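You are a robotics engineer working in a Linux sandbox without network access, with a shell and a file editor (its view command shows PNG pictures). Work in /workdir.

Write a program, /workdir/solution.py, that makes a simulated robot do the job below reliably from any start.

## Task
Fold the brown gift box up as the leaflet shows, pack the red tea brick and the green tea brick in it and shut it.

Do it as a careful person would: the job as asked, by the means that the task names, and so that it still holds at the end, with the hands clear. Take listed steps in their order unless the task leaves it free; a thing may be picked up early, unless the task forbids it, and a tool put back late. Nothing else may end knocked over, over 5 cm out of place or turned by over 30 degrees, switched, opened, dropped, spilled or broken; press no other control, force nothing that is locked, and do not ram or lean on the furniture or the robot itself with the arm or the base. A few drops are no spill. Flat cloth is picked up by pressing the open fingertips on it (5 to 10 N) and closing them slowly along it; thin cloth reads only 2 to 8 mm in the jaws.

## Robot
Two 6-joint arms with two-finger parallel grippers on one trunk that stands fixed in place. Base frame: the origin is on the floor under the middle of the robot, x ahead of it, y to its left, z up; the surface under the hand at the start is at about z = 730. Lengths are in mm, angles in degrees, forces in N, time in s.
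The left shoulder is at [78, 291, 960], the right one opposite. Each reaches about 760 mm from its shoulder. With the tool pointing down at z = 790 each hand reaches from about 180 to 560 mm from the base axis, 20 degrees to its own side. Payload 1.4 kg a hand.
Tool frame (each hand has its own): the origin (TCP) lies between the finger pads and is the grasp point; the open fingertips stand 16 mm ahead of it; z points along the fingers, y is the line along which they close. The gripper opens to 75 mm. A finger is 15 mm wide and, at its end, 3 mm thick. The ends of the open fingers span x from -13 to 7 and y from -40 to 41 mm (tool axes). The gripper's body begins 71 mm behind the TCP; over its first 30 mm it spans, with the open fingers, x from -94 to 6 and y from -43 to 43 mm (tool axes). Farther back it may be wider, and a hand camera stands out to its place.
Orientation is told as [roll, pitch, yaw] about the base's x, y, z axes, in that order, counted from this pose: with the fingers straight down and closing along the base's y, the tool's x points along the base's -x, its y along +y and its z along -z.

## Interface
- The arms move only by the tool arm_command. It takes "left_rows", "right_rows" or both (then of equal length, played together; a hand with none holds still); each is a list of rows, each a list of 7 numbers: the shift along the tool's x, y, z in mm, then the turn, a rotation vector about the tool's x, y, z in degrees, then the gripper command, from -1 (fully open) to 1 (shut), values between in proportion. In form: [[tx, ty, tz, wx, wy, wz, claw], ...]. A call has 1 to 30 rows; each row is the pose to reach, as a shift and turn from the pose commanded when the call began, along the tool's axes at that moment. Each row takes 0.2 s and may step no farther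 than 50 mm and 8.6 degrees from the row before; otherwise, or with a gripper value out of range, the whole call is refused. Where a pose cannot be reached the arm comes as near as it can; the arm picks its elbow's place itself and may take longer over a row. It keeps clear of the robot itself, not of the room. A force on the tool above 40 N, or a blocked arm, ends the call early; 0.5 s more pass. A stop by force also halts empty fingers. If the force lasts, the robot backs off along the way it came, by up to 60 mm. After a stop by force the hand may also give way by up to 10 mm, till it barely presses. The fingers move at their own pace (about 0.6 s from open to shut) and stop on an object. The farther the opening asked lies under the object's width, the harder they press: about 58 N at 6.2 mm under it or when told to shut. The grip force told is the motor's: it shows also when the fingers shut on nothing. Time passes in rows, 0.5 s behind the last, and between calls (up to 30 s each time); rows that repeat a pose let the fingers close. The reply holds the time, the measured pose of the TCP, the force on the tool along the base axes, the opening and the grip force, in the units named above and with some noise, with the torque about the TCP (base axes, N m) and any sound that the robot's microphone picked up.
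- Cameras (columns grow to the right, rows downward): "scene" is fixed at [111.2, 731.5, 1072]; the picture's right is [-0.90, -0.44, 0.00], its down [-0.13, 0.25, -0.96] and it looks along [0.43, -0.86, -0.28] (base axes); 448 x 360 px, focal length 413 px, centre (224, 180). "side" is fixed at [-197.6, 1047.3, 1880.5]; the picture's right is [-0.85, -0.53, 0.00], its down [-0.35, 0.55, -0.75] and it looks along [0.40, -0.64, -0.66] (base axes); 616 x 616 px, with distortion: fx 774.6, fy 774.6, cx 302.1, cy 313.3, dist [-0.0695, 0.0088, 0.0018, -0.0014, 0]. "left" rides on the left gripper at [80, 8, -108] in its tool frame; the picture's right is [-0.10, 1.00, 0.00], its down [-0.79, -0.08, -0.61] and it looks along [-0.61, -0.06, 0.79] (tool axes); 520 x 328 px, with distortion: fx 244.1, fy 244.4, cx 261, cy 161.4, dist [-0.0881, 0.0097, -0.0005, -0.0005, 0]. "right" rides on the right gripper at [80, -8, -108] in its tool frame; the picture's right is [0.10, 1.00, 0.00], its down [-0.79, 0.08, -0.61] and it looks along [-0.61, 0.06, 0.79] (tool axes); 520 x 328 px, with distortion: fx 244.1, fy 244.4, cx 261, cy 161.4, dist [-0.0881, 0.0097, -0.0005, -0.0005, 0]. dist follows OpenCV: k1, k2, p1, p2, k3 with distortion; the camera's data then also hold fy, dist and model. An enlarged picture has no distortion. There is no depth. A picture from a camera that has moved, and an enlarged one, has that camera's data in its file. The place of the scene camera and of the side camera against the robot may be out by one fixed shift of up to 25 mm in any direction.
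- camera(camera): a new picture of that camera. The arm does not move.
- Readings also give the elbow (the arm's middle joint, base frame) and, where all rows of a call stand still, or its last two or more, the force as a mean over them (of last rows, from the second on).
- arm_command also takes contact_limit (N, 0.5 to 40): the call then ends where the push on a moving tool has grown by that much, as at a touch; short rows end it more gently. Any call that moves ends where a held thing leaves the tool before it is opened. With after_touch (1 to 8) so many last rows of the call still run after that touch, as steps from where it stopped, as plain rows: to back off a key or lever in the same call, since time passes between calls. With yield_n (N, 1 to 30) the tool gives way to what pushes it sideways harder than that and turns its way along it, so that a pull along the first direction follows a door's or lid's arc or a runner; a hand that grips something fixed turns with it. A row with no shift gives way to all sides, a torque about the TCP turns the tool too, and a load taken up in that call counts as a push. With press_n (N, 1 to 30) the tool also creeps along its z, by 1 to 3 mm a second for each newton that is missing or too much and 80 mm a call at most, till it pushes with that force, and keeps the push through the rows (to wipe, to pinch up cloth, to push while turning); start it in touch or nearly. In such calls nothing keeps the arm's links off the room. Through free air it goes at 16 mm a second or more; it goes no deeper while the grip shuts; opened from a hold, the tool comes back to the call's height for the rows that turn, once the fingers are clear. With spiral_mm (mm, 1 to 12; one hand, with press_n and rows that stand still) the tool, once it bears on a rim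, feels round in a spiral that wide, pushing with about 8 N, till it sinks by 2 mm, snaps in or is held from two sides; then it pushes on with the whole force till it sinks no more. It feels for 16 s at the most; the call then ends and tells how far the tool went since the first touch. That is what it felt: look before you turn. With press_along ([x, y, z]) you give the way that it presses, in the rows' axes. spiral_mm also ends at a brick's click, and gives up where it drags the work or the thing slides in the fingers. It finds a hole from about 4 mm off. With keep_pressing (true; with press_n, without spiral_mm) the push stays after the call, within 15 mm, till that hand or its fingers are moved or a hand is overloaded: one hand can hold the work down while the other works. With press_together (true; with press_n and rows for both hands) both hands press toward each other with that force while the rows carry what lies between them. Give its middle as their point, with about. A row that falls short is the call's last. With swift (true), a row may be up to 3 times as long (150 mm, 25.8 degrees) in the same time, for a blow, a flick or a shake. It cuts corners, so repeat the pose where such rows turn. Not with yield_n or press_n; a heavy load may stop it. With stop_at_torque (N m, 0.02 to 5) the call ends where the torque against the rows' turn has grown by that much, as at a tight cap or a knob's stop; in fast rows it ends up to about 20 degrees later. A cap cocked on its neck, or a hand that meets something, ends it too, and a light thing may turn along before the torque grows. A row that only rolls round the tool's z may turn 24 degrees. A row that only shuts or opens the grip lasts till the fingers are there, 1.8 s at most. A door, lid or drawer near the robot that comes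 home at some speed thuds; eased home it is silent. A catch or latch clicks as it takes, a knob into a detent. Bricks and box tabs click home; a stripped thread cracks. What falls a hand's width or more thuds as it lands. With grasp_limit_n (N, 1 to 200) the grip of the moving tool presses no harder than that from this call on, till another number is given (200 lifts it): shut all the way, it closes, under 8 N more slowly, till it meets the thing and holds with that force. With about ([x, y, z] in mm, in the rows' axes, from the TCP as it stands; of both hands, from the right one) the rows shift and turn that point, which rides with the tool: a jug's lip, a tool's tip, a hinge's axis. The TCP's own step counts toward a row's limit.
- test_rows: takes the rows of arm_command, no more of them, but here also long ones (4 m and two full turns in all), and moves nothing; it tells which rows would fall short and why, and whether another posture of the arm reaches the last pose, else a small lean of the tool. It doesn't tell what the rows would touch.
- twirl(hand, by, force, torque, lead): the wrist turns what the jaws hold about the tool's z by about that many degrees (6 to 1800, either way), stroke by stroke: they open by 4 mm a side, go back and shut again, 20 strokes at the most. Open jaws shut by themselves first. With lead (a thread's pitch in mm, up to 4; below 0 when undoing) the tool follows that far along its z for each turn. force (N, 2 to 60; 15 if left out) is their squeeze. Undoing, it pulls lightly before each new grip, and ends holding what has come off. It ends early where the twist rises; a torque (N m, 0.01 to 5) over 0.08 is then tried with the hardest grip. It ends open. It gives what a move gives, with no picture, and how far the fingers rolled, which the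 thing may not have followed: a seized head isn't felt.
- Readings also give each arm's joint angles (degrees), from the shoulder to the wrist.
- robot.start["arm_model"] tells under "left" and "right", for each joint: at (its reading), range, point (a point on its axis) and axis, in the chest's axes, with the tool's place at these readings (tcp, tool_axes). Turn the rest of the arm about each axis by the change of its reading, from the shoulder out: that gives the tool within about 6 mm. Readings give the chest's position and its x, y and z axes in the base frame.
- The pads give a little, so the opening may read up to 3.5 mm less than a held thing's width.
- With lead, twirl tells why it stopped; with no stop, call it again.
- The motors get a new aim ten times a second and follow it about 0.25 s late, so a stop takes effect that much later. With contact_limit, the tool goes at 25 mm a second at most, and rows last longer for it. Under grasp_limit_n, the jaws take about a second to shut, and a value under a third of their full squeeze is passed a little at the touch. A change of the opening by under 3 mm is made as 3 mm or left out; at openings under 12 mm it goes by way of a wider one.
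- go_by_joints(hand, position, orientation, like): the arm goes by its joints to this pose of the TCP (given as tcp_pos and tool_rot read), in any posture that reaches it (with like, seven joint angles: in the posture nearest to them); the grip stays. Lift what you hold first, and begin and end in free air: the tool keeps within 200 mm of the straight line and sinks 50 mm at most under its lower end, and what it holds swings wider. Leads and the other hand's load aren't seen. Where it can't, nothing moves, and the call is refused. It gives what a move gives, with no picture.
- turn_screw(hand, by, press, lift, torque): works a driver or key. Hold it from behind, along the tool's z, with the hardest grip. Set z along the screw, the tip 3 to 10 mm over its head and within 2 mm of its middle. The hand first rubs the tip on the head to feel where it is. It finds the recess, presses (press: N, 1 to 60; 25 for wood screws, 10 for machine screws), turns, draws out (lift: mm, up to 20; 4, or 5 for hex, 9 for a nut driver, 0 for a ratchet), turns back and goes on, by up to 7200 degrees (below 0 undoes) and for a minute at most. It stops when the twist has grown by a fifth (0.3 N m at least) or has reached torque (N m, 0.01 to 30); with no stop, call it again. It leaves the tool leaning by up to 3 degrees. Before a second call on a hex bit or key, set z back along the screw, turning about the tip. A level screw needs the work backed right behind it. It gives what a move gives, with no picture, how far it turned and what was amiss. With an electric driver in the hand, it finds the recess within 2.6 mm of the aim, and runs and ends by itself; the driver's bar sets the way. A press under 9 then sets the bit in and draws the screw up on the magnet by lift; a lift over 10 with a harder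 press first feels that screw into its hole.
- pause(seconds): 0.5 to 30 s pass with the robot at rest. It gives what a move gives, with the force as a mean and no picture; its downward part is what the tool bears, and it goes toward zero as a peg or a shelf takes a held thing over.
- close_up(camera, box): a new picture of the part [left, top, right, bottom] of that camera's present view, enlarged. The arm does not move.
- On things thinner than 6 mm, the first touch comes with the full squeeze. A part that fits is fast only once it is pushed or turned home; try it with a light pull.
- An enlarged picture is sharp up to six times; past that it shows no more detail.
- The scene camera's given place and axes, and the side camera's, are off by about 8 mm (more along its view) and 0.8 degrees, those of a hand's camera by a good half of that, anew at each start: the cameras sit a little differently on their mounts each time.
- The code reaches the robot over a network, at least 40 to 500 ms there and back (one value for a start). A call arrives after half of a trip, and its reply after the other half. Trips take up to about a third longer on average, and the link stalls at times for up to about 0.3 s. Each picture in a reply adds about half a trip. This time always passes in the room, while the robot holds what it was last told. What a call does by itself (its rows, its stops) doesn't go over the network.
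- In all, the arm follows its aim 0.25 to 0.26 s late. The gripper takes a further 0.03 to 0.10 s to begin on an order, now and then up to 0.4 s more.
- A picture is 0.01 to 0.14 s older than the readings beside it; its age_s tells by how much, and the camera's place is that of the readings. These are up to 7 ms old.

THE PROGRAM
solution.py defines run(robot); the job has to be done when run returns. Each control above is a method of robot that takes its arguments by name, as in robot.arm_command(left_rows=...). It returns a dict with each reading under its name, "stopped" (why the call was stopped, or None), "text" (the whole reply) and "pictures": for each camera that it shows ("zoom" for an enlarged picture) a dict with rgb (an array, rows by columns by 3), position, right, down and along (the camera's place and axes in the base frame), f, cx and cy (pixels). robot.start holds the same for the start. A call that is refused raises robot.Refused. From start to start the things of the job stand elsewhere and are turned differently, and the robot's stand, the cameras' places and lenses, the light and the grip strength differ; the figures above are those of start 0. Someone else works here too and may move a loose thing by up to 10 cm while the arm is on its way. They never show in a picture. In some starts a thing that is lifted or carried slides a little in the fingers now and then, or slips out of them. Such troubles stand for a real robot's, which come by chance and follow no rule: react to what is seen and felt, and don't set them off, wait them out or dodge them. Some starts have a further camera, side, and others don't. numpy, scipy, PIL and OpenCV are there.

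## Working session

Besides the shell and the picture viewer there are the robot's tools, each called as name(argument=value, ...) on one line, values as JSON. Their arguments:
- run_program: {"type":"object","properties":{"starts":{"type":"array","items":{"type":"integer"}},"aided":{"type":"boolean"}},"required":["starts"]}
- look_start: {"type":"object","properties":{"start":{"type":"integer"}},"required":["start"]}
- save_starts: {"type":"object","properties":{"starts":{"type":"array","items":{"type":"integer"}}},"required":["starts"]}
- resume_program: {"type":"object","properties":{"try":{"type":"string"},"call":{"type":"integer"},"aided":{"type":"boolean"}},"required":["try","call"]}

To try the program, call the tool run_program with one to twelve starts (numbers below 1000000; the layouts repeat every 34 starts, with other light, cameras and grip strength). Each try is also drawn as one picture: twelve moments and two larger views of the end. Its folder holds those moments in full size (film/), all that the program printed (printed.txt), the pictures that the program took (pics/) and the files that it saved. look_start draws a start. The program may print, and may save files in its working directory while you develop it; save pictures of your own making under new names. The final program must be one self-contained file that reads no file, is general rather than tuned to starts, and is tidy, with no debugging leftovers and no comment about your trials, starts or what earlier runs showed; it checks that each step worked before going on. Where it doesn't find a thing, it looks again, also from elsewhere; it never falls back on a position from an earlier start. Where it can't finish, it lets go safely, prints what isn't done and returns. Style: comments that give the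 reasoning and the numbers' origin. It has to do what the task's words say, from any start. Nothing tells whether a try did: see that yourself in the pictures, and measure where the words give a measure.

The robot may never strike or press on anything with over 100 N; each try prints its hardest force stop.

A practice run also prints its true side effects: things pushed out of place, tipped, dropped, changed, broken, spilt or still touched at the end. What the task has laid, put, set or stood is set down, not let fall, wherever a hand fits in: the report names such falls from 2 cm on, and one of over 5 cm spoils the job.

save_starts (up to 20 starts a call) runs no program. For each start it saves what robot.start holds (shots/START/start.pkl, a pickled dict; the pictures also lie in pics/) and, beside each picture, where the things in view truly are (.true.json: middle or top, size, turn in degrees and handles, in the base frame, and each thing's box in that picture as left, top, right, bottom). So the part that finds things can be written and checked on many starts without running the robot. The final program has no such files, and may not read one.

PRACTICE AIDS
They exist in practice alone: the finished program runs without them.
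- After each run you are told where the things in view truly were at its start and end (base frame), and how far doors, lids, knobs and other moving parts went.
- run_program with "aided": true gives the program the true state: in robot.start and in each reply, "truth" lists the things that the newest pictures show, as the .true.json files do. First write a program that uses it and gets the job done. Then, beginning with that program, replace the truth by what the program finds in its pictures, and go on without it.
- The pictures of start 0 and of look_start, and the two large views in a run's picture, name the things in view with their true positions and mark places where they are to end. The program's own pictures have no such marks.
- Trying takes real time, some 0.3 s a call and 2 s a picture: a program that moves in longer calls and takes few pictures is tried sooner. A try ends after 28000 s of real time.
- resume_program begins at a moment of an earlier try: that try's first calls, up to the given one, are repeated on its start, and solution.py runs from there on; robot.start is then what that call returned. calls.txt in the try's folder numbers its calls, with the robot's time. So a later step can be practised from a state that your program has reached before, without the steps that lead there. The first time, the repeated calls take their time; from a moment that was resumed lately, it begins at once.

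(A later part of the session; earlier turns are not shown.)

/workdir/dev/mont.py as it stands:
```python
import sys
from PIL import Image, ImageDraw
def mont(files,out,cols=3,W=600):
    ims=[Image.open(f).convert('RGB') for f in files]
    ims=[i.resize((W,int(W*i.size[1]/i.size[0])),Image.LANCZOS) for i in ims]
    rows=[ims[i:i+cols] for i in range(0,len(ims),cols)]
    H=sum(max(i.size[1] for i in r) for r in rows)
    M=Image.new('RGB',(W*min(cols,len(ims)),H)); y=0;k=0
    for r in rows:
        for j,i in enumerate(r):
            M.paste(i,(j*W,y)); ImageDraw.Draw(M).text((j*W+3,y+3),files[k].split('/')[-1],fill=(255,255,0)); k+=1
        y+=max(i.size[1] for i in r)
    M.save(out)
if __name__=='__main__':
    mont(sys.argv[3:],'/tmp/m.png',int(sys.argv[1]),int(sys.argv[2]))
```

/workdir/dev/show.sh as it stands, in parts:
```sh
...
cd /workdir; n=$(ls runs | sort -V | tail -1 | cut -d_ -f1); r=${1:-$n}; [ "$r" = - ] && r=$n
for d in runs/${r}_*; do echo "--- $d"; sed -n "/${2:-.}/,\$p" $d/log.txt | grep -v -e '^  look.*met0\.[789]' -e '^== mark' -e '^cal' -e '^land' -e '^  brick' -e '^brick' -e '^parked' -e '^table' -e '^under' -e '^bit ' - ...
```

```bash
cd /workdir; sed -n '/^leaning/,$p' runs/045_start0/log.txt | sed 's/ w0.0 g[0-9]*//g' | cut -c1-190 | head -70
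```

```text
leaning c531 t1328 l:F[-4 0 13] r:F[1 -2 2] B[402 46]-90 RBE=90 BW=91 LID=56 [77.0 90.2] [4.6 37.0] 112.3
  look left c534 met0.85 box[402.0 41.0 -89.0] err[-3.4 -2.1 2.7 1.5 3.2 3.0]
taken c536 t1336 l:F[0 1 1] r:F[-0 -0 0] B[403 47]-90 FW=89 LID=64 LBE=90 LF=57 [78.5 89.5] [2.7 83.4] 112.3
  look right c538 met0.88 box[401.9 41.0 -89.0] err[0.2 -11.4 0.5 -1.3 0.6 0.4]
ridge c542 t1350 l:F[-0 -0 1] r:F[1 0 18] B[403 47]-90 [-21.1 21.2] [2.7 82.6] 149.8
ridge c543 t1352 l:F[0 -0 1] r:F[0 0 22] B[403 47]-90 [-21.4 20.8] [2.7 82.6] 149.9
  look left c544 met0.90 box[403.4 41.4 -88.6] err[-3.7 -1.8 3.8 1.3 3.3 3.1]
placed c544 t1352 l:F[0 -0 1] r:F[0 0 22] B[403 47]-90 [-21.8 20.9] [2.9 83.9] 149.9
turn156 c545 t1354 l:F[-1 -2 1] r:F[3 -1 18] B[403 47]-90 LID=66 LF=66 [-22.3 22.9] [5.8 78.5] 154.8
turn158 c546 t1357 l:F[-3 -0 2] r:F[4 1 17] B[403 47]-90 LID=67 LF=83 [-22.7 24.0] [9.3 71.3] 157.3
turn159 c547 t1359 l:F[-4 -2 2] r:F[5 -1 17] B[403 47]-90 RBE=89 BW=88 LID=73 LBE=89 LF=88 [-24.4 24.2] [12.5 66.5] 159.0
turn160 c548 t1360 l:F[-5 -0 2] r:F[5 -1 17] B[403 47]-90 BW=85 LID=79 LF=89 [-26.8 24.8] [14.6 62.4] 160.2
turn163 c550 t1363 l:F[-4 -1 1] r:F[6 -1 17] B[403 47]-90 LID=75 LF=99 [-27.2 25.4] [15.0 54.8] 161.7
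turn166 c551 t1365 l:F[-3 -1 1] r:F[5 -2 16] B[403 47]-90 BW=87 LID=74 LF=104 [-25.9 26.1] [14.7 49.6] 162.6
  # 552 ['right hand out of reach, approached as far as the arm can: row 4 (row 4: the arm would meet the other arm; short by 1.0 mm and 3.0 degrees)']
turn168 c552 t1367 l:F[-3 -1 1] r:F[5 0 16] B[403 47]-90 LID=76 LF=105 [-25.5 26.1] [14.8 45.7] 162.7
  # 553 ['right hand out of reach, approached as far as the arm can: row 1 (row 1: the arm would meet the other arm; short by 7.0 mm and 1.0 degrees)']
turn170 c553 t1368 l:F[-4 -1 1] r:F[4 0 16] B[403 47]-90 LF=106 [-25.5 26.1] [15.1 45.7] 162.7
  # 555 ['right hand out of reach, approached as far as the arm can: row 1 (row 1: the arm would meet the other arm; short by 3.0 mm and 1.0 degrees)']
released c555 t1369 l:F[-2 0 1] r:F[4 -1 17] B[403 47]-90 BW=90 LID=74 LF=107 [-24.4 26.2] [13.7 45.4] 163.5
  # 557 ['right hand out of reach, approached as far as the arm can: row 1 (row 1: the arm would meet the other arm; short by 6.0 mm and 2.0 degrees)']
  # 558 ['right hand out of reach, approached as far as the arm can: row 1 (row 1: the arm would meet the other arm; short by 7.0 mm and 2.0 degrees)']
pressed c558 t1372 l:F[-3 -1 1] r:F[3 -0 18] B[404 48]-90 BW=90 LID=71 LF=100 [-23.7 26.3] [10.3 50.3] 163.5
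  # 560 ['right hand out of reach, approached as far as the arm can: row 6 (row 6: the arm would meet the other arm; short by 5.0 mm and 1.0 degrees)']
alone c561 t1377 l:F[-1 0 0] r:F[-1 2 0] B[404 50]-91 RBE=87 BW=51 LID=44 LBE=85 LF=62 [-124.0 69.3] [13.6 53.1] 146.3
eased c562 t1381 l:F[-0 -2 1] r:F[-1 2 -0] B[404 50]-91 [-123.5 68.9] [26.2 62.1] 146.2
  look right c564 met0.53 box[402.2 42.0 -89.0] err[1.0 -13.6 0.6 -0.7 0.4 0.3]
shut c564 t1383 l:F[-1 -0 -1] r:F[-0 2 0] B[404 50]-91
later c566 t1404 l:F[0 -0 -1] r:F[-0 1 -0] B[404 50]-91
== mark lid call 566
```

```bash
cd /workdir; sed -n '/^class Shut/,/^class Handle/p' src/f_work.py
```

```text
class Shut(Lid):
    """One hand leans the lid over and holds the box at the lid's root; the other thumbs the flap in.

    The fingertip sticks to the flap's face, so its place sets both the flap's fold and the lid's height.
    """
    name = 'lid'
    ROLL, DEPTH = -45, 19  # the thumb's lean, and how far from the flap's crease it bears

    def __init__(self):
        self.stances = [Stance([self.behind(c, 55, 45), self.behind(c, 95), self.behind(c, 150), self.on_ridge(),
                                self.on_ridge(168)], 0, abs(c.lean) / 4, crease=c) for c in self.creases]
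        creases = [Crease(FRONT, flip, lean) for flip in (1, -1) for lean in (0, -12, 12)]
        self.holds = [Stance([self.on_wall(c), shifted(self.on_wall(c), vec(-20, 0, 40)), self.thumb(c, 142, 55),
                              self.thumb(c, 156, 55), self.thumb(c, 170, 100)], 0, abs(c.lean) / 6, crease=c) for c in creases]

    @staticmethod
    def gap(balls, hold_balls):
        """The two hands pass their poses in step."""
        return min(gap_between(a, b) for a, b in zip(balls, hold_balls))

    def on_wall(self, crease):
        return crease.tool(3, 41.8, self.ROLL, -2.5)

    @staticmethod
    def on_ridge(turn=150, up=0, back=0):
        """The pose that rests the slanted edge of the fingers' fin on the ridge between back wall and lid.

        The fin's far corner then stands 33 degrees above the ridge, less the lean, and keeps the lid at `turn`.
        """
        axes = rot(Y, 147 - turn) @ HALF_TURN[:3, :3] @ DOWN
        return pose(axes, vec(67.5 + back, 0, 41.3 + up) - axes @ vec(-24, 0, -3.5))

    def thumb(self, crease, turn, flap, back=3):
        """The pose with the round fingertip on the flap. Pushed back, the lid gives 3 mm till its wings hook."""
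        slant = 270 - turn - flap
        y, z = (vec(133.3 + back, 40.4) + 122.6 * vec(cos(turn), sin(turn)) - self.DEPTH * vec(sin(slant), cos(slant))
                + (CARD / 2 + 2.3) * vec(-cos(slant), sin(slant)) - 2.3 * vec(sin(self.ROLL), cos(self.ROLL)))
        return crease.tool(y, z, self.ROLL)

    def do(self):
        rig, world, front, crease = self.rig, self.world, OTHER[self.hand], self.stance.crease
        rest = world.angle('lid flap')

        def thumb(turn, flap):
            """The pose that the readings should show, and the push that makes the crease's 0.095 N m."""
            folded = np.clip((flap - rest) / (100 - rest), 0, 1)
            M = world.box() @ self.thumb(self.hold.crease, turn, flap, -2.3 + 2 * folded)
            push = world.box()[:3, :3] @ (vec(-cos(turn), 0, -sin(turn)) * 95 / self.DEPTH * folded)
            return shifted(M, 0.8 * (push - M[:3, 2] * (push @ M[:3, 2]))), push

        def pushing(turn, flap):
            return shifted(loaded(front, *thumb(turn, flap)), offset)

        def leaning():
            return 147 + np.degrees(np.arctan2(self.tool()[0, 2], -self.tool()[2, 2]))

        def note(tag):
            st(tag, f1(crease.where(self.tool())), f1(self.hold.crease.where(inv(world.box()) @ rig.true(front))), f'{leaning():.1f}')

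        self.hold_down(18)
        self.get_behind()
        self.go(*map(self.pushing, np.linspace(self.turn, 145, 16)), self.pushing(150, 0), step=14)
        note('leaning')
        world.expect('back wall', 90, 2)
        world.expect('lid', 60, 4)
        self.let_up()
        rig.go(front, shifted(thumb(140, rest)[0], 10 * Z))
        rig.look(front)
        rig.go(front, thumb(144, rest)[0], step=8)
        offset = rig.settle(front, thumb(144, rest)[0])
        rig.go(front, *[pushing(turn, rest) for turn in (148, 152, 156)], step=5)
        note('taken')
        self.go(shifted(rig.aim(self.hand), 10 * Z), self.placed(self.behind(crease, 150, 80)), self.placed(self.on_ridge(up=60)))
        rig.look(self.hand)
        self.go(self.placed(self.on_ridge(up=10)), step=12)
        behind = rig.settle(self.hand, self.placed(self.on_ridge(up=10)))
        self.go(shifted(self.placed(self.on_ridge(), (-4, 0, -17)), behind), step=3, hold=2)
        note('ridge')
        for _ in range(3):
            missing = 21 - rig.force(self.hand)[2]
            if missing < 3:
                break
            self.go(shifted(rig.aim(self.hand), -min(missing / 2, 5) * Z), step=3, hold=2)
            note('ridge')
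        world.loosen(Tracker.BOX, 4, 1.5)
        world.expect('lid', 66, 3)
        rig.look(front)
        note('placed')
        behind = rig.aim(self.hand)[:3, 3] - self.placed(self.on_ridge(), (-4, 0, -20))[:3, 3]

        def roof(turn, forward=8):
            return shifted(self.placed(self.on_ridge(turn + lag), (-forward, 0, -20)), behind)

        lag = 0
        for turn, flap, forward in ((156, 70, 6), (158, 85, 7), (159, 97, 8), (160, 108, 8), (163, 109, 8), (166, 109, 8),
                                    (168, 108, 8), (170, 106, 8)):
            rig.go(front, pushing(turn, flap), step=2, hold=2, beside=roof(turn - 0.5, forward))
            lag = np.clip(lag + 0.7 * (turn - 0.5 - leaning()), -3, 8)
            note(f'turn{turn}')
            if turn in (160, 170):
                snap(front)
        thumb_at = self.hold.crease
        outside = world.box() @ thumb_at.tool(0, 48, self.ROLL)
        rig.go(front, shifted(outside, offset), step=3, hold=2, beside=roof(171, 5))
        note('released')
        snap(front)
        aside = Crease(FRONT @ planar(50 * thumb_at.flip, 0, 0), thumb_at.flip, thumb_at.lean)
        rig.go(front, *[world.box() @ aside.tool(y, z, self.ROLL) for y, z in ((-5, 72), (20, 72))], step=12, hold=0)
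        down = world.box() @ aside.tool(20, 41.8, self.ROLL, -2.5)
        rig.go(front, loaded(front, down, -4 * Z), step=3, hold=10)
        note('pressed')
        snap(front)
        self.go(self.placed(self.on_ridge(168, 10)), step=3)
        self.go(self.placed(self.on_ridge(150, 70, 110)))
        note('alone')
        rig.go(front, shifted(down, 15 * Z), step=4, hold=5)
        note('eased')
        rig.go(front, shifted(down, world.box()[:3, :3] @ (-70, 0, 80)))
        rig.look(self.hand)
        st('shut')
        rig.wait(20)
        snap('scene')
        st('later')


class Handle(Work):
```

View /workdir/runs/045_start0/film.png

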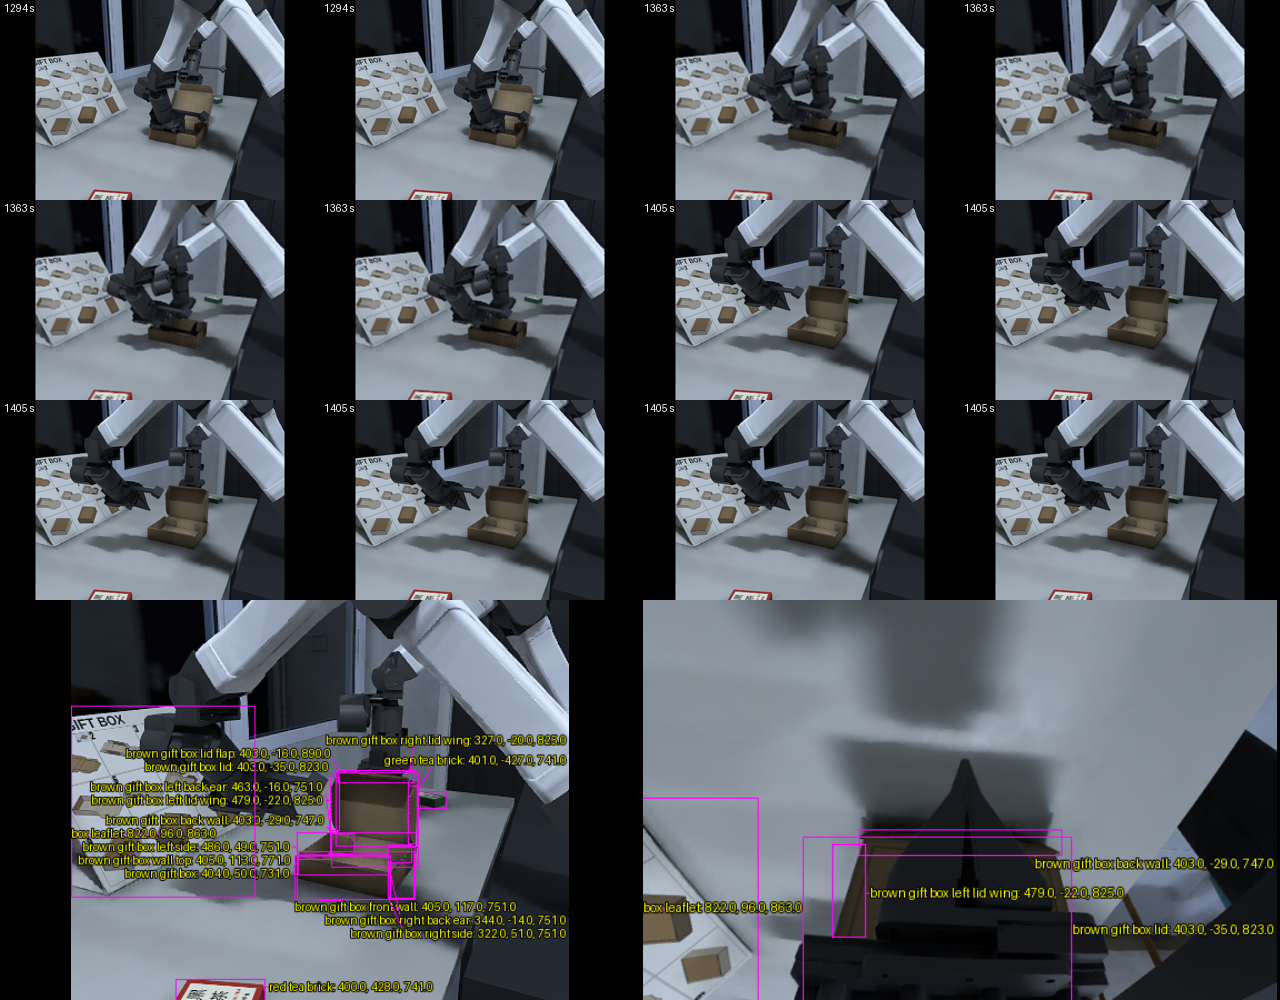

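```bash
cd /workdir; cat src/b_arm.py; cat src/e_plan.py; ls runs/045_start0 runs/045_start0/pics | tail -40
```

```text
# ---------------------------------------------------------------- the arms
# Link lengths and joint ranges are those of robot.start["arm_model"]: a yaw joint, three
# parallel pitch joints, and two wrist joints that meet in one point.
HANDS = ('left', 'right')
SIGN = {'left': 1, 'right': -1}
OTHER = {'left': 'right', 'right': 'left'}
UPPER, FORE, LINK, ELBOW_BEND = 264.0, 252.2, 73.7, 13.8
WRIST = vec(-44, 0, -166.6)
JOINT_LOW = vec(-148, -88, -999, -88, 2, -118)
JOINT_HIGH = vec(173, 118, 175, 88, 178, 118)
STIFFNESS = vec(250, 400, 200, 25, 25, 8.5)  # N m / rad: motor torque over each joint's lag
DOWN = np.diag([-1.0, 1.0, -1.0])  # tool axes with the fingers straight down
TIP = 16.0  # the fingertips lie this far ahead of the TCP


def shoulder(hand):
    return vec(60, 300 * SIGN[hand], 960)


def tool_at(point, R, side=0.0):
    """The tool pose with axes R whose fingertip, `side` mm along the tool's y, is at point."""
    return pose(R, np.asarray(point, float) - R @ vec(0, side, TIP))


def solve_arm(hand, M):
    """Joint angles, slack (degrees to the nearest limit) and link points for a stack of tool poses."""
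    R = M[..., :3, :3]
    wrist = M[..., :3, 3] + R @ WRIST
    d = wrist - shoulder(hand)
    out = unit(d * vec(1, 1, 0))
    across = np.cross(Z, out)
    pitch = np.arctan2((R[..., 2] * out).sum(-1), R[..., 2, 2]) % (2 * np.pi)
    link = np.sin(pitch)[..., None] * out + np.cos(pitch)[..., None] * Z
    normal = np.cross(across, link)
    top, root = wrist - LINK * link, shoulder(hand) + 20 * out
    r, u = ((top - root) * out).sum(-1), (top - root)[..., 2]
    span = np.hypot(r, u)
    bend = np.arccos(np.clip((span ** 2 - UPPER ** 2 - FORE ** 2) / (2 * UPPER * FORE), -1, 1))
    lift = np.arctan2(r, u) - np.arctan2(FORE * np.sin(bend), UPPER + FORE * np.cos(bend))
    q = np.degrees(np.stack([
        -SIGN[hand] * np.arctan2(d[..., 1], d[..., 0]), lift, bend, pitch - lift - bend,
        np.arcsin(np.clip((R[..., 2] * across).sum(-1), -1, 1)),
        np.arctan2((R[..., 1] * normal).sum(-1), (R[..., 0] * normal).sum(-1))], -1))
    q = q + vec(0, 0, ELBOW_BEND, -ELBOW_BEND, 90, 0)
    slack = np.minimum(np.minimum(q - JOINT_LOW, JOINT_HIGH - q).min(-1), (UPPER + FORE - span) / 2)
    elbow = root + UPPER * (np.sin(lift)[..., None] * out + np.cos(lift)[..., None] * Z)
    return q, slack, np.stack([root, elbow, top, wrist, wrist - 55 * normal], -2)


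def forward(hand, q):
    """Tool pose, joint axes and joint points for joint angles as solve_arm gives them."""
    out = vec(cos(q[0]), -SIGN[hand] * sin(q[0]), 0)
    across = np.cross(Z, out)

    def way(deg):
        return sin(deg) * out + cos(deg) * Z

    root = shoulder(hand) + 20 * out
    elbow = root + UPPER * way(q[1])
    top = elbow + FORE * way(q[1] + q[2] - ELBOW_BEND)
    link = way(q[1] + q[2] + q[3])
    wrist = top + LINK * link
    normal = np.cross(across, link)
    z = sin(q[4]) * link - cos(q[4]) * across
    x = cos(q[5]) * normal - sin(q[5]) * np.cross(z, normal)
    R = np.c_[x, np.cross(z, x), z]
    return (pose(R, wrist - R @ WRIST), np.array([-SIGN[hand] * Z, across, across, across, -normal, -z]),
            np.array([shoulder(hand), root, elbow, top, wrist, wrist]))


def loaded(hand, M, force):
    """What to command so that the soft arm rests at M while its fingertips push with force."""
    if not np.any(force):
        return M
    q = solve_arm(hand, M)[0]
    rest, axes, points = forward(hand, q)
    torque = (axes * np.cross((carry(M, TIP * Z) - points) / 1000, force)).sum(1)
    return forward(hand, q + np.degrees(torque / STIFFNESS))[0] @ inv(rest) @ M


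# The gripper as balls in the tool frame: x, y (for each side), z, radius, rides on a finger.
_GRIPPER = np.array([(x, s * y, z, r, s * rides) for s in (1, -1) for x, y, z, r, rides in (
    (-4, 2, -8, 11, 1), (-10, 5, -34, 16, 1), (-36, 5, -32, 14, 1), (-10, 9, -58, 16, 1), (-80, 9, -62, 16, 1),
    (-16, 20, -74, 23, 0), (-46, 20, -74, 23, 0), (-76, 20, -74, 23, 0))] + [
    (-45, 0, -115, 34, 0), (-45, 0, -150, 34, 0), (-45, 0, -180, 34, 0),
    (85, 0, -123, 25, 0), (45, 0, -120, 12, 0), (15, 0, -120, 12, 0)], float)
# The links as balls: weights of (shoulder, elbow, forearm's end, wrist, wrist motor), radius.
_LINKS = np.array([(0, 0, 0, 0, 1, 38), (0, 0, .5, .5, 0, 38), (0, 0, 1, 0, 0, 42), (0, .25, .75, 0, 0, 40),
                   (0, .5, .5, 0, 0, 40), (0, .75, .25, 0, 0, 40), (0, 1, 0, 0, 0, 50)], float)
RADII = np.r_[_GRIPPER[:, 3], _LINKS[:, 5]]


def arm_balls(hand, M, width):
    """Slack and ball centres (base frame) for a stack of tool poses."""
    _, slack, points = solve_arm(hand, M)
    local = _GRIPPER[:, :3] + width / 2 * _GRIPPER[:, 4:] * Y
    gripper = local @ np.swapaxes(M[..., :3, :3], -1, -2) + M[..., None, :3, 3]
    return slack, np.concatenate([gripper, _LINKS[:, :5] @ points], -2)


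def gap_between(a, b):
    """Least gap between each arm posture of the stack a and all postures of the stack b."""
    b, rb = b.reshape(-1, 3), np.tile(RADII, b.size // (3 * len(RADII)))
    d = np.sqrt(np.maximum((a * a).sum(-1)[..., None] + (b * b).sum(-1) - 2 * a @ b.T, 0))
    return (d - RADII[:, None] - rb).min((-1, -2))




# ---------------------------------------------------------------- choosing how to stand
GOOD, ENOUGH = 7, 4  # margins for choosing a new place for the box, and for leaving it where it lies


class Stance:
    """One way to do a piece of work: its settings, and the tool poses (box frame) that it passes."""

    def __init__(self, poses, width, cost=0.0, **settings):
        self.poses, self.width, self.cost = np.array(poses), width, cost
        self.__dict__.update(settings)


def margins(hand, stance, boxes, far):
    """For each box pose, how far the stance keeps from joint limits (degrees) and from the room (mm)."""
    slack, balls = arm_balls(hand, boxes[:, None] @ stance.poses, stance.width)
    return np.minimum(np.minimum(slack, room_gap(balls, far) / 2).min(1), 15) - stance.cost, balls


def choose(work, box, far):
    """The best (margin, hand, stance, stance of the holding hand) for the box where it lies."""
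    def ranked(stances, hand):
        found = [(*margins(hand, stance, box[None], far), stance) for stance in stances]
        return sorted(((m[0], hand, stance, balls[0]) for m, balls, stance in found), key=lambda f: -f[0])

    workers = sorted(sum((ranked(work.stances, hand) for hand in work.hands), []), key=lambda f: -f[0])
    if not work.holds:
        return (*workers[0][:3], None)
    holders, best = {hand: ranked(work.holds, hand) for hand in HANDS}, (-999, *workers[0][1:3], work.holds[0])
    for margin, hand, stance, balls in workers:
        for held, _, hold, hold_balls in holders[OTHER[hand]]:
            if min(margin, held) <= max(best[0], -5):
                break
            both = min(margin, held, work.gap(balls, hold_balls) / 2 - stance.cost - hold.cost)
            if both > best[0]:
                best = both, hand, stance, hold
    return best


def stations(rig):
    """Box poses on a grid at which the box, as folded now, keeps within the room that the blank had."""
    boxes = np.array([planar(x, y, turn, TABLE) for x in np.arange(rig.near + 50, 580, 20)
                      for y in range(-200, 201, 40) for turn in range(0, 360, 15)])
    P = box_corners(rig.world.angles()) @ np.swapaxes(boxes[:, :3, :3], 1, 2) + boxes[:, None, :3, 3]
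    return boxes[(P[..., 0].max(1) < rig.far - 12) & (P[..., 0].min(1) > rig.near - 70) & (abs(P[..., 1]).max(1) < 345)]


def on_table(work, boxes, near):
    return ((work.needs_table @ np.swapaxes(boxes[..., :3, :3], -1, -2))[..., 0].min(-1) + boxes[..., 0, 3]) > near - 18


def promise(work, boxes, rig):
    """Like choose's margin for many box poses at once, but without the gap between the two arms."""
    def best(hand, stances, among):
        found = np.full(len(boxes), -99.0)
        for stance in stances:
            slack = solve_arm(hand, boxes[among, None] @ stance.poses)[1].min(1)
            better = np.flatnonzero(among)[np.minimum(slack, 15) - stance.cost > np.maximum(found[among], 0)]
            found[better] = np.maximum(found[better], margins(hand, stance, boxes[better], rig.far)[0])
        return found

    each = {hand: best(hand, work.stances, on_table(work, boxes, rig.near)) for hand in work.hands}
    if work.holds:
        each = {hand: np.minimum(found, best(OTHER[hand], work.holds[::2], found > 0)) for hand, found in each.items()}
    return np.max(list(each.values()), 0)


def best_station(rig, steps):
    """The place for the box at which the arms can do most of the next steps, each a list of works."""
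    boxes, here = stations(rig), rig.world.box()
    turn = abs(wrap(np.degrees(np.arctan2(boxes[:, 1, 0], boxes[:, 0, 0])) - heading(here)))
    score = -turn / 60 - np.linalg.norm(boxes[:, :2, 3] - here[:2, 3], axis=1) / 200
    going = np.ones(len(boxes), bool)
    for index, step in enumerate(steps):
        found = np.full((len(step), len(boxes)), -99.0)
        found[:, going] = [promise(work, boxes[going], rig) for work in step]
        if index == 0:
            score += np.minimum(found.max(0), GOOD + 4) * 4
        score += np.where(found > GOOD, np.minimum(found, GOOD + 5), 0).sum(0)
        going &= (found > GOOD).all(0)
    best = None
    for index in np.argsort(-score)[:25]:
        margin = max(choose(work, boxes[index], rig.far)[0] for work in steps[0] if on_table(work, boxes[index], rig.near)
                     or len(steps[0]) == 1 or work is steps[0][0])
        if best is None or margin > best[0]:
            best = margin, boxes[index]
        if margin > GOOD:
            break
    return best[1]


def way_to(rig, goal):
    """Box poses from where it lies to goal, turning about its middle and keeping off the leaflet."""
    here, corners = rig.world.box(), box_corners(rig.world.angles())
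    middle = pose(p=(corners.min(0) + corners.max(0)) / 2 * (1, 1, 0))
    way = [between(here @ middle, goal @ middle, t) @ inv(middle) for t in np.linspace(0, 1, 21)]
    limit = max(rig.far - 12, carry(here, corners)[:, 0].max())
    return np.array([shifted(box, -X * max(0, carry(box, corners)[:, 0].max() - limit)) for box in way])
runs/045_start0:
calls.txt
film
film.png
log.txt
marks.pkl
pics
printed.txt
seen
seen_0522.pkl
seen_0529.pkl
seen_0534.pkl
seen_0538.pkl
seen_0544.pkl
seen_0564.pkl
solution.py

runs/045_start0/pics:
589_left.json
589_left.png
596_right.json
596_right.png
601_left.json
601_left.png
605_right.json
605_right.png
611_left.json
611_left.png
616_left.json
616_left.png
622_left.json
622_left.png
624_left.json
624_left.png
627_left.json
627_left.png
632_right.json
632_right.png
634_scene.json
634_scene.png
```

```bash
cd /workdir; cat src/d_rig.py; cat dev/dbg.py; cat dev/x4.py
```

```text
# ---------------------------------------------------------------- moving and looking
PLATFORM = (vec(-200, -400, 865), vec(165, 400, 925))  # the slab that carries the arms
REST = {hand: tool_at((290, 430 * SIGN[hand], 880), rot(Z, 15 * SIGN[hand]) @ DOWN) for hand in HANDS}
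OPEN = 75.0
PATIENCE = 1500  # s; about twice what the job takes


class Stuck(Exception):
    """The job cannot go on."""


def room_gap(balls, far):
    """Least gap of each posture to the robot's platform and to the leaflet, which leans back from x = far."""
    platform = np.linalg.norm(np.maximum(np.maximum(PLATFORM[0] - balls, balls - PLATFORM[1]), 0), axis=-1)
    leaflet = (far - balls[..., 0]) * cos(20) + (balls[..., 2] - TABLE) * sin(20)
    return (np.minimum(platform, leaflet) - RADII).min(-1)


class Rig:
    """The robot, moved by true poses: the tracker's error estimates are taken out of each command."""

    def __init__(self, robot):
        self.robot, self.reply, self.world = robot, robot.start, Tracker()
        self.command = {hand: self.read(hand) for hand in HANDS}
        self.opening = {hand: self.width(hand) for hand in HANDS}
        self.wanted, self.looked_from = dict(self.command), dict(self.command)
        self.mount = {hand: np.eye(4) for hand in HANDS}
        self.lower = {hand: 2.5 for hand in HANDS}  # how much sooner the fingertips touch down than pictures tell
        self.tint, self.near, self.far, self.clicks, self.done = {}, 200.0, 620.0, 0, []
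        self.deadline = robot.start['time'] + PATIENCE

    def read(self, hand):
        turn = Rotation.from_euler('xyz', self.reply[hand + '_tool_rot'], degrees=True).as_matrix()
        return pose(turn @ DOWN, self.reply[hand + '_tcp_pos'])

    def true(self, hand, M=None):
        M = self.read(hand) if M is None else M
        R, d = self.world.error(hand)
        return pose(R @ M[:3, :3], M[:3, 3] + d - self.lower[hand] * Z)

    def told(self, hand, M):
        R, d = self.world.error(hand)
        return pose(R.T @ M[:3, :3], M[:3, 3] - d + self.lower[hand] * Z)

    def aim(self, hand):
        return self.true(hand, self.command[hand])

    def width(self, hand):
        return self.reply[hand + '_gripper_width']

    def force(self, hand):
        return vec(*self.reply.get(hand + '_mean force', self.reply[hand + '_ft_force']))

    def balls(self, hand):
        return arm_balls(hand, self.true(hand), self.width(hand))[1]

    def play(self, hand, path, loose=False, beside=None, **options):
        """Plays a list of (pose to command, opening). Returns False if the arm was stopped.

        With `loose` the hand holds nothing, so it goes on where the robot thinks that it has lost something.
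        `beside` is a true pose to which the other hand moves meanwhile.
        """
        other, ramp = OTHER[hand], 4
        if beside is not None:
            self.wanted[other], ramp = self.told(other, beside), min(len(path), 30)
        while path:
            part = {hand: path[:30]}
            if self.wanted[other] is not self.command[other]:  # a stop has taken the other hand's press away
                part[other] = [(between(self.command[other], self.wanted[other], min(1, (i + 1) / ramp)),
                                self.opening[other]) for i in range(max(ramp, len(part[hand])))]
                part[hand] += part[hand][-1:] * (ramp - len(part[hand]))
            rows = {arm + '_rows': [self._row(arm, *step) for step in steps] for arm, steps in part.items()}
            self.note(self.robot.arm_command(**rows, **options))
            why = str(self.reply['stopped'] or '') + self.reply['text']
            if self.reply['stopped'] or 'out of reach' in why:
                row = re.search(r'stopped in row (\d+)', why)
                done = min(int(row.group(1)) if row else 1, len(path))
                self.command = {arm: self.read(arm) for arm in HANDS}
                self.wanted[hand], self.opening[hand] = self.command[hand], path[done - 1][1]
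                if not (loose and 'left the tool' in why):
                    return False
                ahead = path[min(done, len(path) - 1)]
                path = [(between(self.command[hand], ahead[0], 0.5), ahead[1]), ahead] + path[done + 1:]
            else:
                self.command[hand], self.opening[hand] = part[hand][-1]
                self.command[other], self.wanted[hand] = self.wanted[other], self.command[hand]
                path = path[30:]
        return True

    def _row(self, hand, M, opening):
        M = inv(self.command[hand]) @ M
        claw = float(np.clip(1 - 2 * opening / OPEN, -1, 1))
        return [*M[:3, 3].tolist(), *np.degrees(rotvec(M[:3, :3])).tolist(), claw]

    def note(self, reply):
        self.reply = reply
        if reply['time'] > self.deadline:
            self.deadline = np.inf  # what follows is only the letting go
            raise Stuck('the job has taken far too long')
        self.clicks += sum(line.count('click') for line in reply['text'].split('\n') if line.startswith('heard'))

    def wait(self, seconds):
        self.note(self.robot.pause(seconds=seconds))

    def go(self, hand, *way, step=25, turn=6, hold=1, **options):
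        """Straight moves through true poses, each alone or paired with a jaw opening; step and turn per row."""
        here, opening, path = self.command[hand], self.opening[hand], []
        for goal in way:
            goal, opening = goal if isinstance(goal, tuple) else (goal, opening)
            goal = self.told(hand, goal)
            count = max(np.linalg.norm(goal[:3, 3] - here[:3, 3]) / step,
                        np.degrees(np.linalg.norm(rotvec(here[:3, :3].T @ goal[:3, :3]))) / turn, 1)
            path += [(between(here, goal, t), opening) for t in np.linspace(0, 1, int(np.ceil(count)) + 1)[1:]]
            here = goal
        return self.play(hand, path + path[-1:] * hold, **options)

    def grip(self, hand, opening, limit=200, rows=4):
        return self.go(hand, (self.aim(hand), opening), hold=rows, grasp_limit_n=limit)

    def settle(self, hand, M, offset=(0, 0, 0), push=(0, 0, 0)):
        """Friction leaves the arm short of its aim. Makes that up and returns the offset that it took."""
        offset = vec(*offset)
        for _ in range(2):
            short = M[:3, 3] - self.true(hand)[:3, 3]
            if np.linalg.norm(short) < 0.8:
                break
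            offset = np.clip(offset + 0.8 * short, -12, 12)
            self.go(hand, shifted(loaded(hand, M, push), offset), step=4)
        return offset

    def _route(self, hand, goal, clear):
        """A way by the joints, with the shoulder lifting the arm over what stands on the table."""
        start, end = solve_arm(hand, self.command[hand])[0], solve_arm(hand, goal)[0]
        t = np.linspace(0, 1, 61)
        onward, arch = np.clip((t - 0.1) / 0.8, 0, 1), np.clip(np.minimum(t, 1 - t) / 0.2, 0, 1)
        other, card, best = self.balls(OTHER[hand]), cKDTree(self.world.rim()[0]), None
        for lift in range(0, 36, 5):
            joints = start + np.outer(onward, end - start) - np.outer(arch, vec(0, lift, 0, 0, 0, 0))
            poses = np.array([forward(hand, q)[0] for q in joints])
            balls = arm_balls(hand, poses, OPEN)[1]
            height = (balls[..., 2] - RADII).min(-1) - TABLE
            floor = np.minimum(clear, np.interp(t, (0, 0.2, 0.8, 1), (height[0] - 2, clear, clear, height[-1] - 2)))
            gaps = np.min([room_gap(balls, self.far), gap_between(balls, other), (card.query(balls)[0] - RADII).min(-1)], 0)
            margin = min((height - floor).min(), (gaps - min(15, gaps[0] - 2, gaps[-1] - 2)).min())
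            if best is None or margin > best[0]:
                best = margin, poses
            if margin >= 0:
                break
        return best

    def travel(self, hand, M, opening=None, clear=60):
        """Takes the hand through free air to M, `clear` mm above the table on the way."""
        opening = self.opening[hand] if opening is None else opening
        goal = self.told(hand, M)
        margin, poses = self._route(hand, goal, clear)
        log('  route', hand, round(margin)) if margin < 0 else 0
        path, last = [], self.command[hand]
        for this, ahead in zip(poses, poses[1:]):
            turn = np.degrees(np.linalg.norm(rotvec(last[:3, :3].T @ ahead[:3, :3])))
            if turn > 8.3 or np.linalg.norm(ahead[:3, 3] - last[:3, 3]) > 40:
                path.append(this)
                last = this
        way = [(self.true(hand, this), opening) for this in path] + [(M, opening)]
        return self.go(hand, *way, step=45, turn=8.4, hold=2)

    def rest(self, hand):
        if np.linalg.norm(self.command[hand][:3, 3] - REST[hand][:3, 3]) > 40:
            self.travel(hand, REST[hand], OPEN)

    def picture(self, viewer):
        picture = Picture(self.robot.camera(camera=viewer)['pictures'][viewer], viewer)
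        if viewer in HANDS:
            tool, before = self.read(viewer), self.looked_from[viewer]
            picture.place, picture.pivot = picture.place @ self.mount[viewer], tool[:3, 3]
            picture.hide_fingers(tool, self.width(viewer))
            # The hand's error changes with its posture, by some mm and a degree or two at most.
            mm = np.linalg.norm(tool[:3, 3] - before[:3, 3])
            deg = np.degrees(np.linalg.norm(rotvec(before[:3, :3].T @ tool[:3, :3])))
            self.world.loosen(Tracker.VIEWER[viewer], min(0.5 + mm / 80 + deg / 25, 4), min(0.2 + deg / 60, 1.5))
            self.looked_from[viewer] = tool
        for hand in HANDS:
            if hand != viewer:
                picture.hide_balls(self.world.camera(picture), self.balls(hand))
        if viewer not in self.tint:
            self.tint[viewer] = picture.table_tint()
        picture.sort_colours(self.tint[viewer])
        self.last_picture = picture
        return picture

    def calibrate(self, hand):
        """Finds how the hand's camera sits on its mount, from the fingertips that it sees. Returns a score."""
        picture = Picture(self.robot.close_up(camera=hand, box=[150, 70, 370, 209])['pictures']['zoom'], hand)
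        tool, score = fit_fingertips(picture, self.read(hand), self.width(hand))
        return inv(picture.place) @ self.read(hand) @ inv(tool), score

    def look(self, viewer, **unsure):
        """Brings the tracker up to date from one picture. `unsure` creases are tried over a range first."""
        picture, world = self.picture(viewer), self.world
        before = world.x.copy(), world.P.copy()
        met = world.fit(picture)
        for name, (low, high) in unsure.items():
            choices = np.arange(low, high + 1, 4.0)
            costs = world.scan(picture, name, choices) + abs(choices - world.angle(name)) / 4
            if abs(choices[costs.argmin()] - world.angle(name)) > 8:
                world.x, world.P = before[0].copy(), before[1].copy()
                world.expect(name, choices[costs.argmin()], 5)
                before = world.x.copy(), world.P.copy()
                met = world.fit(picture)
        return met


# ---- development harness
import pickle, copy, sys, os
LOG = open('log.txt', 'a')
def log(*a):
    print(*a, file=LOG); LOG.flush()
f1 = lambda v: '[' + ' '.join('%.1f' % x for x in v) + ']'
f0 = lambda v: '[' + ' '.join('%.0f' % x for x in v) + ']'
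ab = lambda k: ''.join(w[0] for w in k.split()).upper() if k != 'lid' else 'LID'
class Dev:
    truth = {}; calls = 0; rig = None; saved = []; shown = {}
class Proxy:
    def __init__(s, robot):
        s._r = robot; s.start = robot.start; s.Refused = robot.Refused; s.note(robot.start)
    def note(s, r):
        for t in r.get('truth', []): Dev.truth[t['name'].replace('brown gift box', 'box').replace('box ', '')] = t
        if 'left_tcp_pos' in r:
            extra = [l[:160] for l in r['text'].split('\n') if l and not l.startswith(('time', 'left_', 'right_', 'chest', 'left joints', 'right joints')) and 'as much as was asked' not in l and 'stops so far' not in l]
            if extra and Dev.calls: log('  #', Dev.calls, extra)
        return r
    def __getattr__(s, name):
        def call(**k):
            r = getattr(s._r, name)(**k); Dev.calls += 1
            return s.note(r)
        return call
def st(tag, *more):
    rig = Dev.rig; w = rig.world; tr = Dev.truth; s = ''
    for h in HANDS:
        if rig.read(h)[2, 3] < 830 and abs(rig.read(h)[1, 3]) < 410 or rig.width(h) < 70:
            s += f" {h[0]}:F{f0(w.box()[:3, :3].T @ rig.force(h))} w{rig.width(h)} g{rig.reply[h + '_grasp_force']:.0f}"
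    if 'box' in tr:
        b = tr['box']; now = {k: t['now'] for k, t in tr.items() if 'now' in t}
        s += f" B{f0(b['centre'][:2])}{wrap(b['yaw'] + 90):.0f}{' tilt%d' % b['tilt'] if b['tilt'] else ''}"
        s += ''.join(f" {ab(k)}={a:.0f}" for k, a in now.items() if abs(a - Dev.shown.get(k, 0)) > 0.7); Dev.shown.update({k: a for k, a in now.items() if abs(a - Dev.shown.get(k, 0)) > 0.7})
    log(f"{tag} c{Dev.calls} t{rig.reply['time']:.0f}" + s, *more)
def snap(v):
    if SNAP: Dev.rig.robot.camera(camera=v)
SNAP = True; CHEAT = True
_look = Rig.look
def look(self, viewer, *a, **k):
    w = self.world; tr = Dev.truth
    if CHEAT:
        for n in HINGES:
            if n in tr and abs(w.angle(n) - tr[n]['now']) > 3: w.expect(n, tr[n]['now'], 2)
        b = tr['box']; true = vec(*b['centre'][:2], w.x[2] + wrap(b['yaw'] + 90 - w.x[2]))
        if np.abs(true - w.x[:3]).max() > 14: log('  CHEAT box', f0(w.x[:3])); w.x[:3] = true; w.loosen(Tracker.BOX, 5, 2)
    met = _look(self, viewer, *a, **k)
    off = ''.join(f" {ab(n)}={w.angle(n):.0f}" + (f"/{tr[n]['now']:.0f}" if n in tr else '') for n in HINGES if n in k or (n in tr and abs(w.angle(n) - tr[n]['now']) > 4))
    log(f"  look {viewer} c{Dev.calls} met{met:.2f} box{f1(w.x[:3])} err{f1(w.x[Tracker.VIEWER[viewer]])}{off}")
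    return met
Rig.look = look
_picture = Rig.picture
def picture(self, viewer):
    p = _picture(self, viewer); os.makedirs('seen', exist_ok=True)
    pickle.dump(dict(x=self.world.x, P=self.world.P, tint=self.tint[viewer], place=p.place, pivot=p.pivot, hidden=np.packbits(p.hidden), viewer=viewer, truth=Dev.truth), open(f'seen_{Dev.calls:04d}.pkl', 'wb'))
    return p
Rig.picture = picture
def mark(name, **more):
    """a moment that a later try can resume from"""
    rig = Dev.rig
    Dev.saved.append(dict(name=name, calls=Dev.calls, time=rig.reply['time'], truth=dict(Dev.truth), x=rig.world.x.copy(), P=rig.world.P.copy(), more=more,
                          rig=copy.deepcopy({k: v for k, v in rig.__dict__.items() if k not in ('robot', 'world', 'last_picture')})))
    pickle.dump(Dev.saved, open('marks.pkl', 'wb')); log(f'== mark {name} call {Dev.calls}')
def begin(robot):
    """the rig, fresh or as it was at the mark of an earlier try that this try resumes; and that mark's name"""
    import glob
    rig = Dev.rig = Rig.__new__(Rig)
    t = robot.start.get('time', 0)
    if t:
        for f in sorted(glob.glob('/workdir/runs/*/marks.pkl'), reverse=True):
            marks = pickle.load(open(f, 'rb'))
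            hit = [i for i, m in enumerate(marks) if abs(m['time'] - t) < 1.0 and np.allclose(m['rig']['reply']['left_tcp_pos'] + m['rig']['reply']['right_tcp_pos'], robot.start['left_tcp_pos'] + robot.start['right_tcp_pos'], atol=3)]
            if hit:
                m = marks[hit[-1]]; Dev.saved = marks[:hit[-1] + 1]; Dev.truth.update(m['truth']); rig.__init__(Proxy(robot)); Dev.calls = m['calls']
                rig.__dict__.update(copy.deepcopy(m['rig'])); rig.world.x, rig.world.P = m['x'].copy(), m['P'].copy(); rig.wanted = dict(rig.command); Dev.shown.clear()
                log('resumed', f, m['name']); return rig, m['name']
        raise RuntimeError('no mark at %s' % t)
    rig.__init__(Proxy(robot))
    return rig, None
def run(robot):
    rig, at = begin(robot)
    rig.deadline = robot.start['time'] + 400
    try:
        if rig.world.angle('right back ear') < 60: rig.done.remove('right back ear')
        rig.done += ['red tea brick', 'green tea brick']
        work_through(rig, folding_steps())
    except Stuck as e:
        log('STUCK', e)
```

```bash
cd /workdir; python3 dev/mont.py 3 520 runs/045_start0/pics/611_left.png runs/045_start0/pics/616_left.png runs/045_start0/pics/622_left.png runs/045_start0/pics/624_left.png runs/045_start0/pics/627_left.png runs/045_start0/pics/605_right.png; ls runs/045_start0/film; sed -n '1,135p' src/f_work.py
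```

```text
00_1294s.png
01_1294s.png
02_1363s.png
03_1363s.png
04_1363s.png
05_1363s.png
06_1405s.png
07_1405s.png
08_1405s.png
09_1405s.png
10_1405s.png
11_1405s.png


# ---------------------------------------------------------------- the pieces of work
class Crease:
    """Tool poses about a crease. Its frame has y inward and z up; a positive roll leans the hand inward."""

    def __init__(self, frame, flip, lean):
        self.frame, self.flip, self.lean = frame, flip, lean

    def tool(self, y, z, roll, inner=0.0):
        """The pose (box frame) with the point `inner` mm inward of the fingertips' middle at (y, z)."""
        axes = rot(X, -roll) @ rot(Y, self.lean) @ rot(Z, 90 - 90 * self.flip) @ DOWN
        return self.frame @ tool_at((0, y, z), axes, self.flip * inner)

    def where(self, tool, inner=0.0):
        """(y, z) of that point for a tool pose in the box frame."""
        return carry(inv(self.frame) @ tool, (0, self.flip * inner, TIP))[1:]


def on_panel(angle, reach, off=0.0):
    """(y, z) of a point `reach` out from the crease and `off` to the inside of the panel's middle plane."""
    return vec(-reach * cos(angle) + off * sin(angle), CARD / 2 + reach * sin(angle) + off * cos(angle))


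def clear_of_walls(M, front):
    """Whether the shut fingers at M (box frame) keep off the sides, and off the front wall if that stands."""
    P = carry(M, np.concatenate([np.linspace(tip, root, 30) for tip, root in (
        ((6.5, y, TIP), (6.5, 5 * y, -40)) for y in (3, -3))] + [np.linspace((-6, 0, TIP), (-80, 0, -60), 40)]))
    P = P[P[:, 2] < 50]
    return not ((abs(P[:, 1]) > 72) & (abs(P[:, 0]) < 125)).any() and not (front and (P[:, 0] < -50).any())


def holding_stances(point, away, front=False):
    """Ways to stand shut fingertips on the base at `point`, upright or leaning toward `away` (degrees)."""
    tilts = [(0, 0)] + [(lean, away + turn) for lean in (15, 28) for turn in (-50, 0, 50)]
    poses = [(lean, tool_at((*point, CARD), rot(rot(Z, way) @ Y, lean) @ rot(Z, yaw) @ DOWN))
             for lean, way in tilts for yaw in range(0, 360, 45)]
    return [Stance([M, shifted(M, 50 * Z)], 0, lean / 10) for lean, M in poses if clear_of_walls(M, front)]


class Work:
    """A piece of work for one hand. If it has `holds`, the other hand presses the base down meanwhile."""
    hands, holds = HANDS, ()
    needs_table = np.zeros((1, 3))  # box points that must lie over the table

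    @staticmethod
    def gap(balls, hold_balls):
        return gap_between(balls, hold_balls).min()

    def start(self, rig, hand, stance, hold):
        self.rig, self.world, self.hand, self.stance, self.hold = rig, rig.world, hand, stance, hold

    def placed(self, M, push=(0, 0, 0)):
        """A box-frame pose in the base frame, commanded past it so far that the tips push so (box frame, N)."""
        box = self.world.box()
        return loaded(self.hand, box @ M, box[:3, :3] @ push)

    def tool(self):
        return inv(self.world.box()) @ self.rig.true(self.hand)

    def go(self, *way, **options):
        return self.rig.go(self.hand, *way, **options)

    def touch(self, tool):
        """Lowers the hand in steps to where the box-frame pose `tool` should touch. Returns how much higher it does."""
        self.go(self.placed(shifted(tool, 8 * Z)), step=10)
        offset, free = self.rig.settle(self.hand, self.placed(shifted(tool, 8 * Z))) * (1, 1, 0), self.rig.force(self.hand)[2]
        for height in (4, 1.5, -1, -4, -7):
            self.go(shifted(self.placed(tool), offset + height * Z), step=3)
            if self.rig.force(self.hand)[2] > max(free, 0) + 3:
                break
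        log('touch', height, f1(offset), f1(self.tool()[:3, 3] - tool[:3, 3]), f0(self.rig.force(self.hand)))
        return self.tool()[2, 3] - tool[2, 3]

    def hold_down(self, press):
        rig, hand = self.rig, OTHER[self.hand]
        down, above = self.hold.poses[:2]
        rig.travel(hand, self.world.box() @ above, 0)
        rig.look(hand)
        down = self.world.box() @ down
        rig.go(hand, shifted(down, 8 * Z), step=12, hold=0)
        rig.go(hand, loaded(hand, down, -0.7 * press * Z), step=3, hold=2)
        for _ in range(3):
            missing = press - rig.force(hand)[2]
            if missing < 4:
                break
            rig.go(hand, shifted(rig.aim(hand), -min(missing / 2.5, 5) * Z), step=3, hold=2)
        st('hold')

    def let_up(self):
        hand = OTHER[self.hand]
        self.rig.go(hand, self.world.box() @ self.hold.poses[1], step=12)


class Panel(Work):
    """Stands up a panel that lies flat on the table, with one hand: pinch, bite, and squeeze past upright."""
    BITE = 55
    inside, roll = 6, 37  # of the pinch

    def __init__(self, name, frames, length, overfold=0, enough=0, swing=124):
        self.name, self.length, self.overfold, self.enough, self.swing = name, length, overfold, enough, swing
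        self.needs_table = np.array([carry(frame, (0, -length - 15, 0)) for frame in frames])
        creases = [Crease(frame, flip, lean) for frame in frames for flip in (1, -1) for lean in (0, -8, 8, -15, 15)]
        self.stances = [Stance(self.passes(c), 45, abs(c.lean) / 3, crease=c) for c in creases]

    def passes(self, crease):
        return [crease.tool(5, 0, self.roll, 22), crease.tool(-self.length, 5, self.BITE - 90),
                crease.tool(-self.length - 10, 45, self.BITE - 90), crease.tool(14, 22, 34), crease.tool(0, 70, 0)]

    def land(self, inside, roll, width):
        """Sets the inner fingertip down `inside` the crease. Returns the height that it reads there."""
        return CARD + self.touch(self.stance.crease.tool(inside, CARD, roll, width / 2)) - 0.5

    def pinch(self):
        """Clamps the panel between its crease and its cut edge and rolls the hand about the crease.

        Both fingertips must bear at first: the inner on the card, the outer on the table, 2.8 mm lower.
        Returns whether the panel stayed between them.
        """
        rig, crease, length, inside, press, level = self.rig, self.stance.crease, self.length, self.inside, 27, -2
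        span = inside + length

        def at(roll, width, force, above=0, y=inside):
            return self.placed(crease.tool(y, floor + above, roll, width / 2), -force * Z)

        rig.travel(self.hand, self.placed(crease.tool(inside, 45, level, span / 2 + 3)), span + 6)
        rig.look(self.hand)
        floor = self.land(inside + 2, level, span + 6)
        self.go(at(level, span + 6, 0.6 * press, y=inside + 2), (at(level, span, press), span), step=2.5)
        # As the panel rises, the inner fingertip slides up to the crease and the jaws follow.
        rolls = np.linspace(self.roll / 8, self.roll, 8)
        rolled = [at(roll, np.interp(roll, (10, 25), (span - 2, min(span - 2, length - 4.7 * (inside > 4)))), press) for roll in rolls]
        clamped = at(level, span, press)
        self.go((clamped, 0), clamped, clamped, *rolled[:5], turn=2.4, hold=0, grasp_limit_n=12.5)
        held = rig.width(self.hand) > length - 9
```

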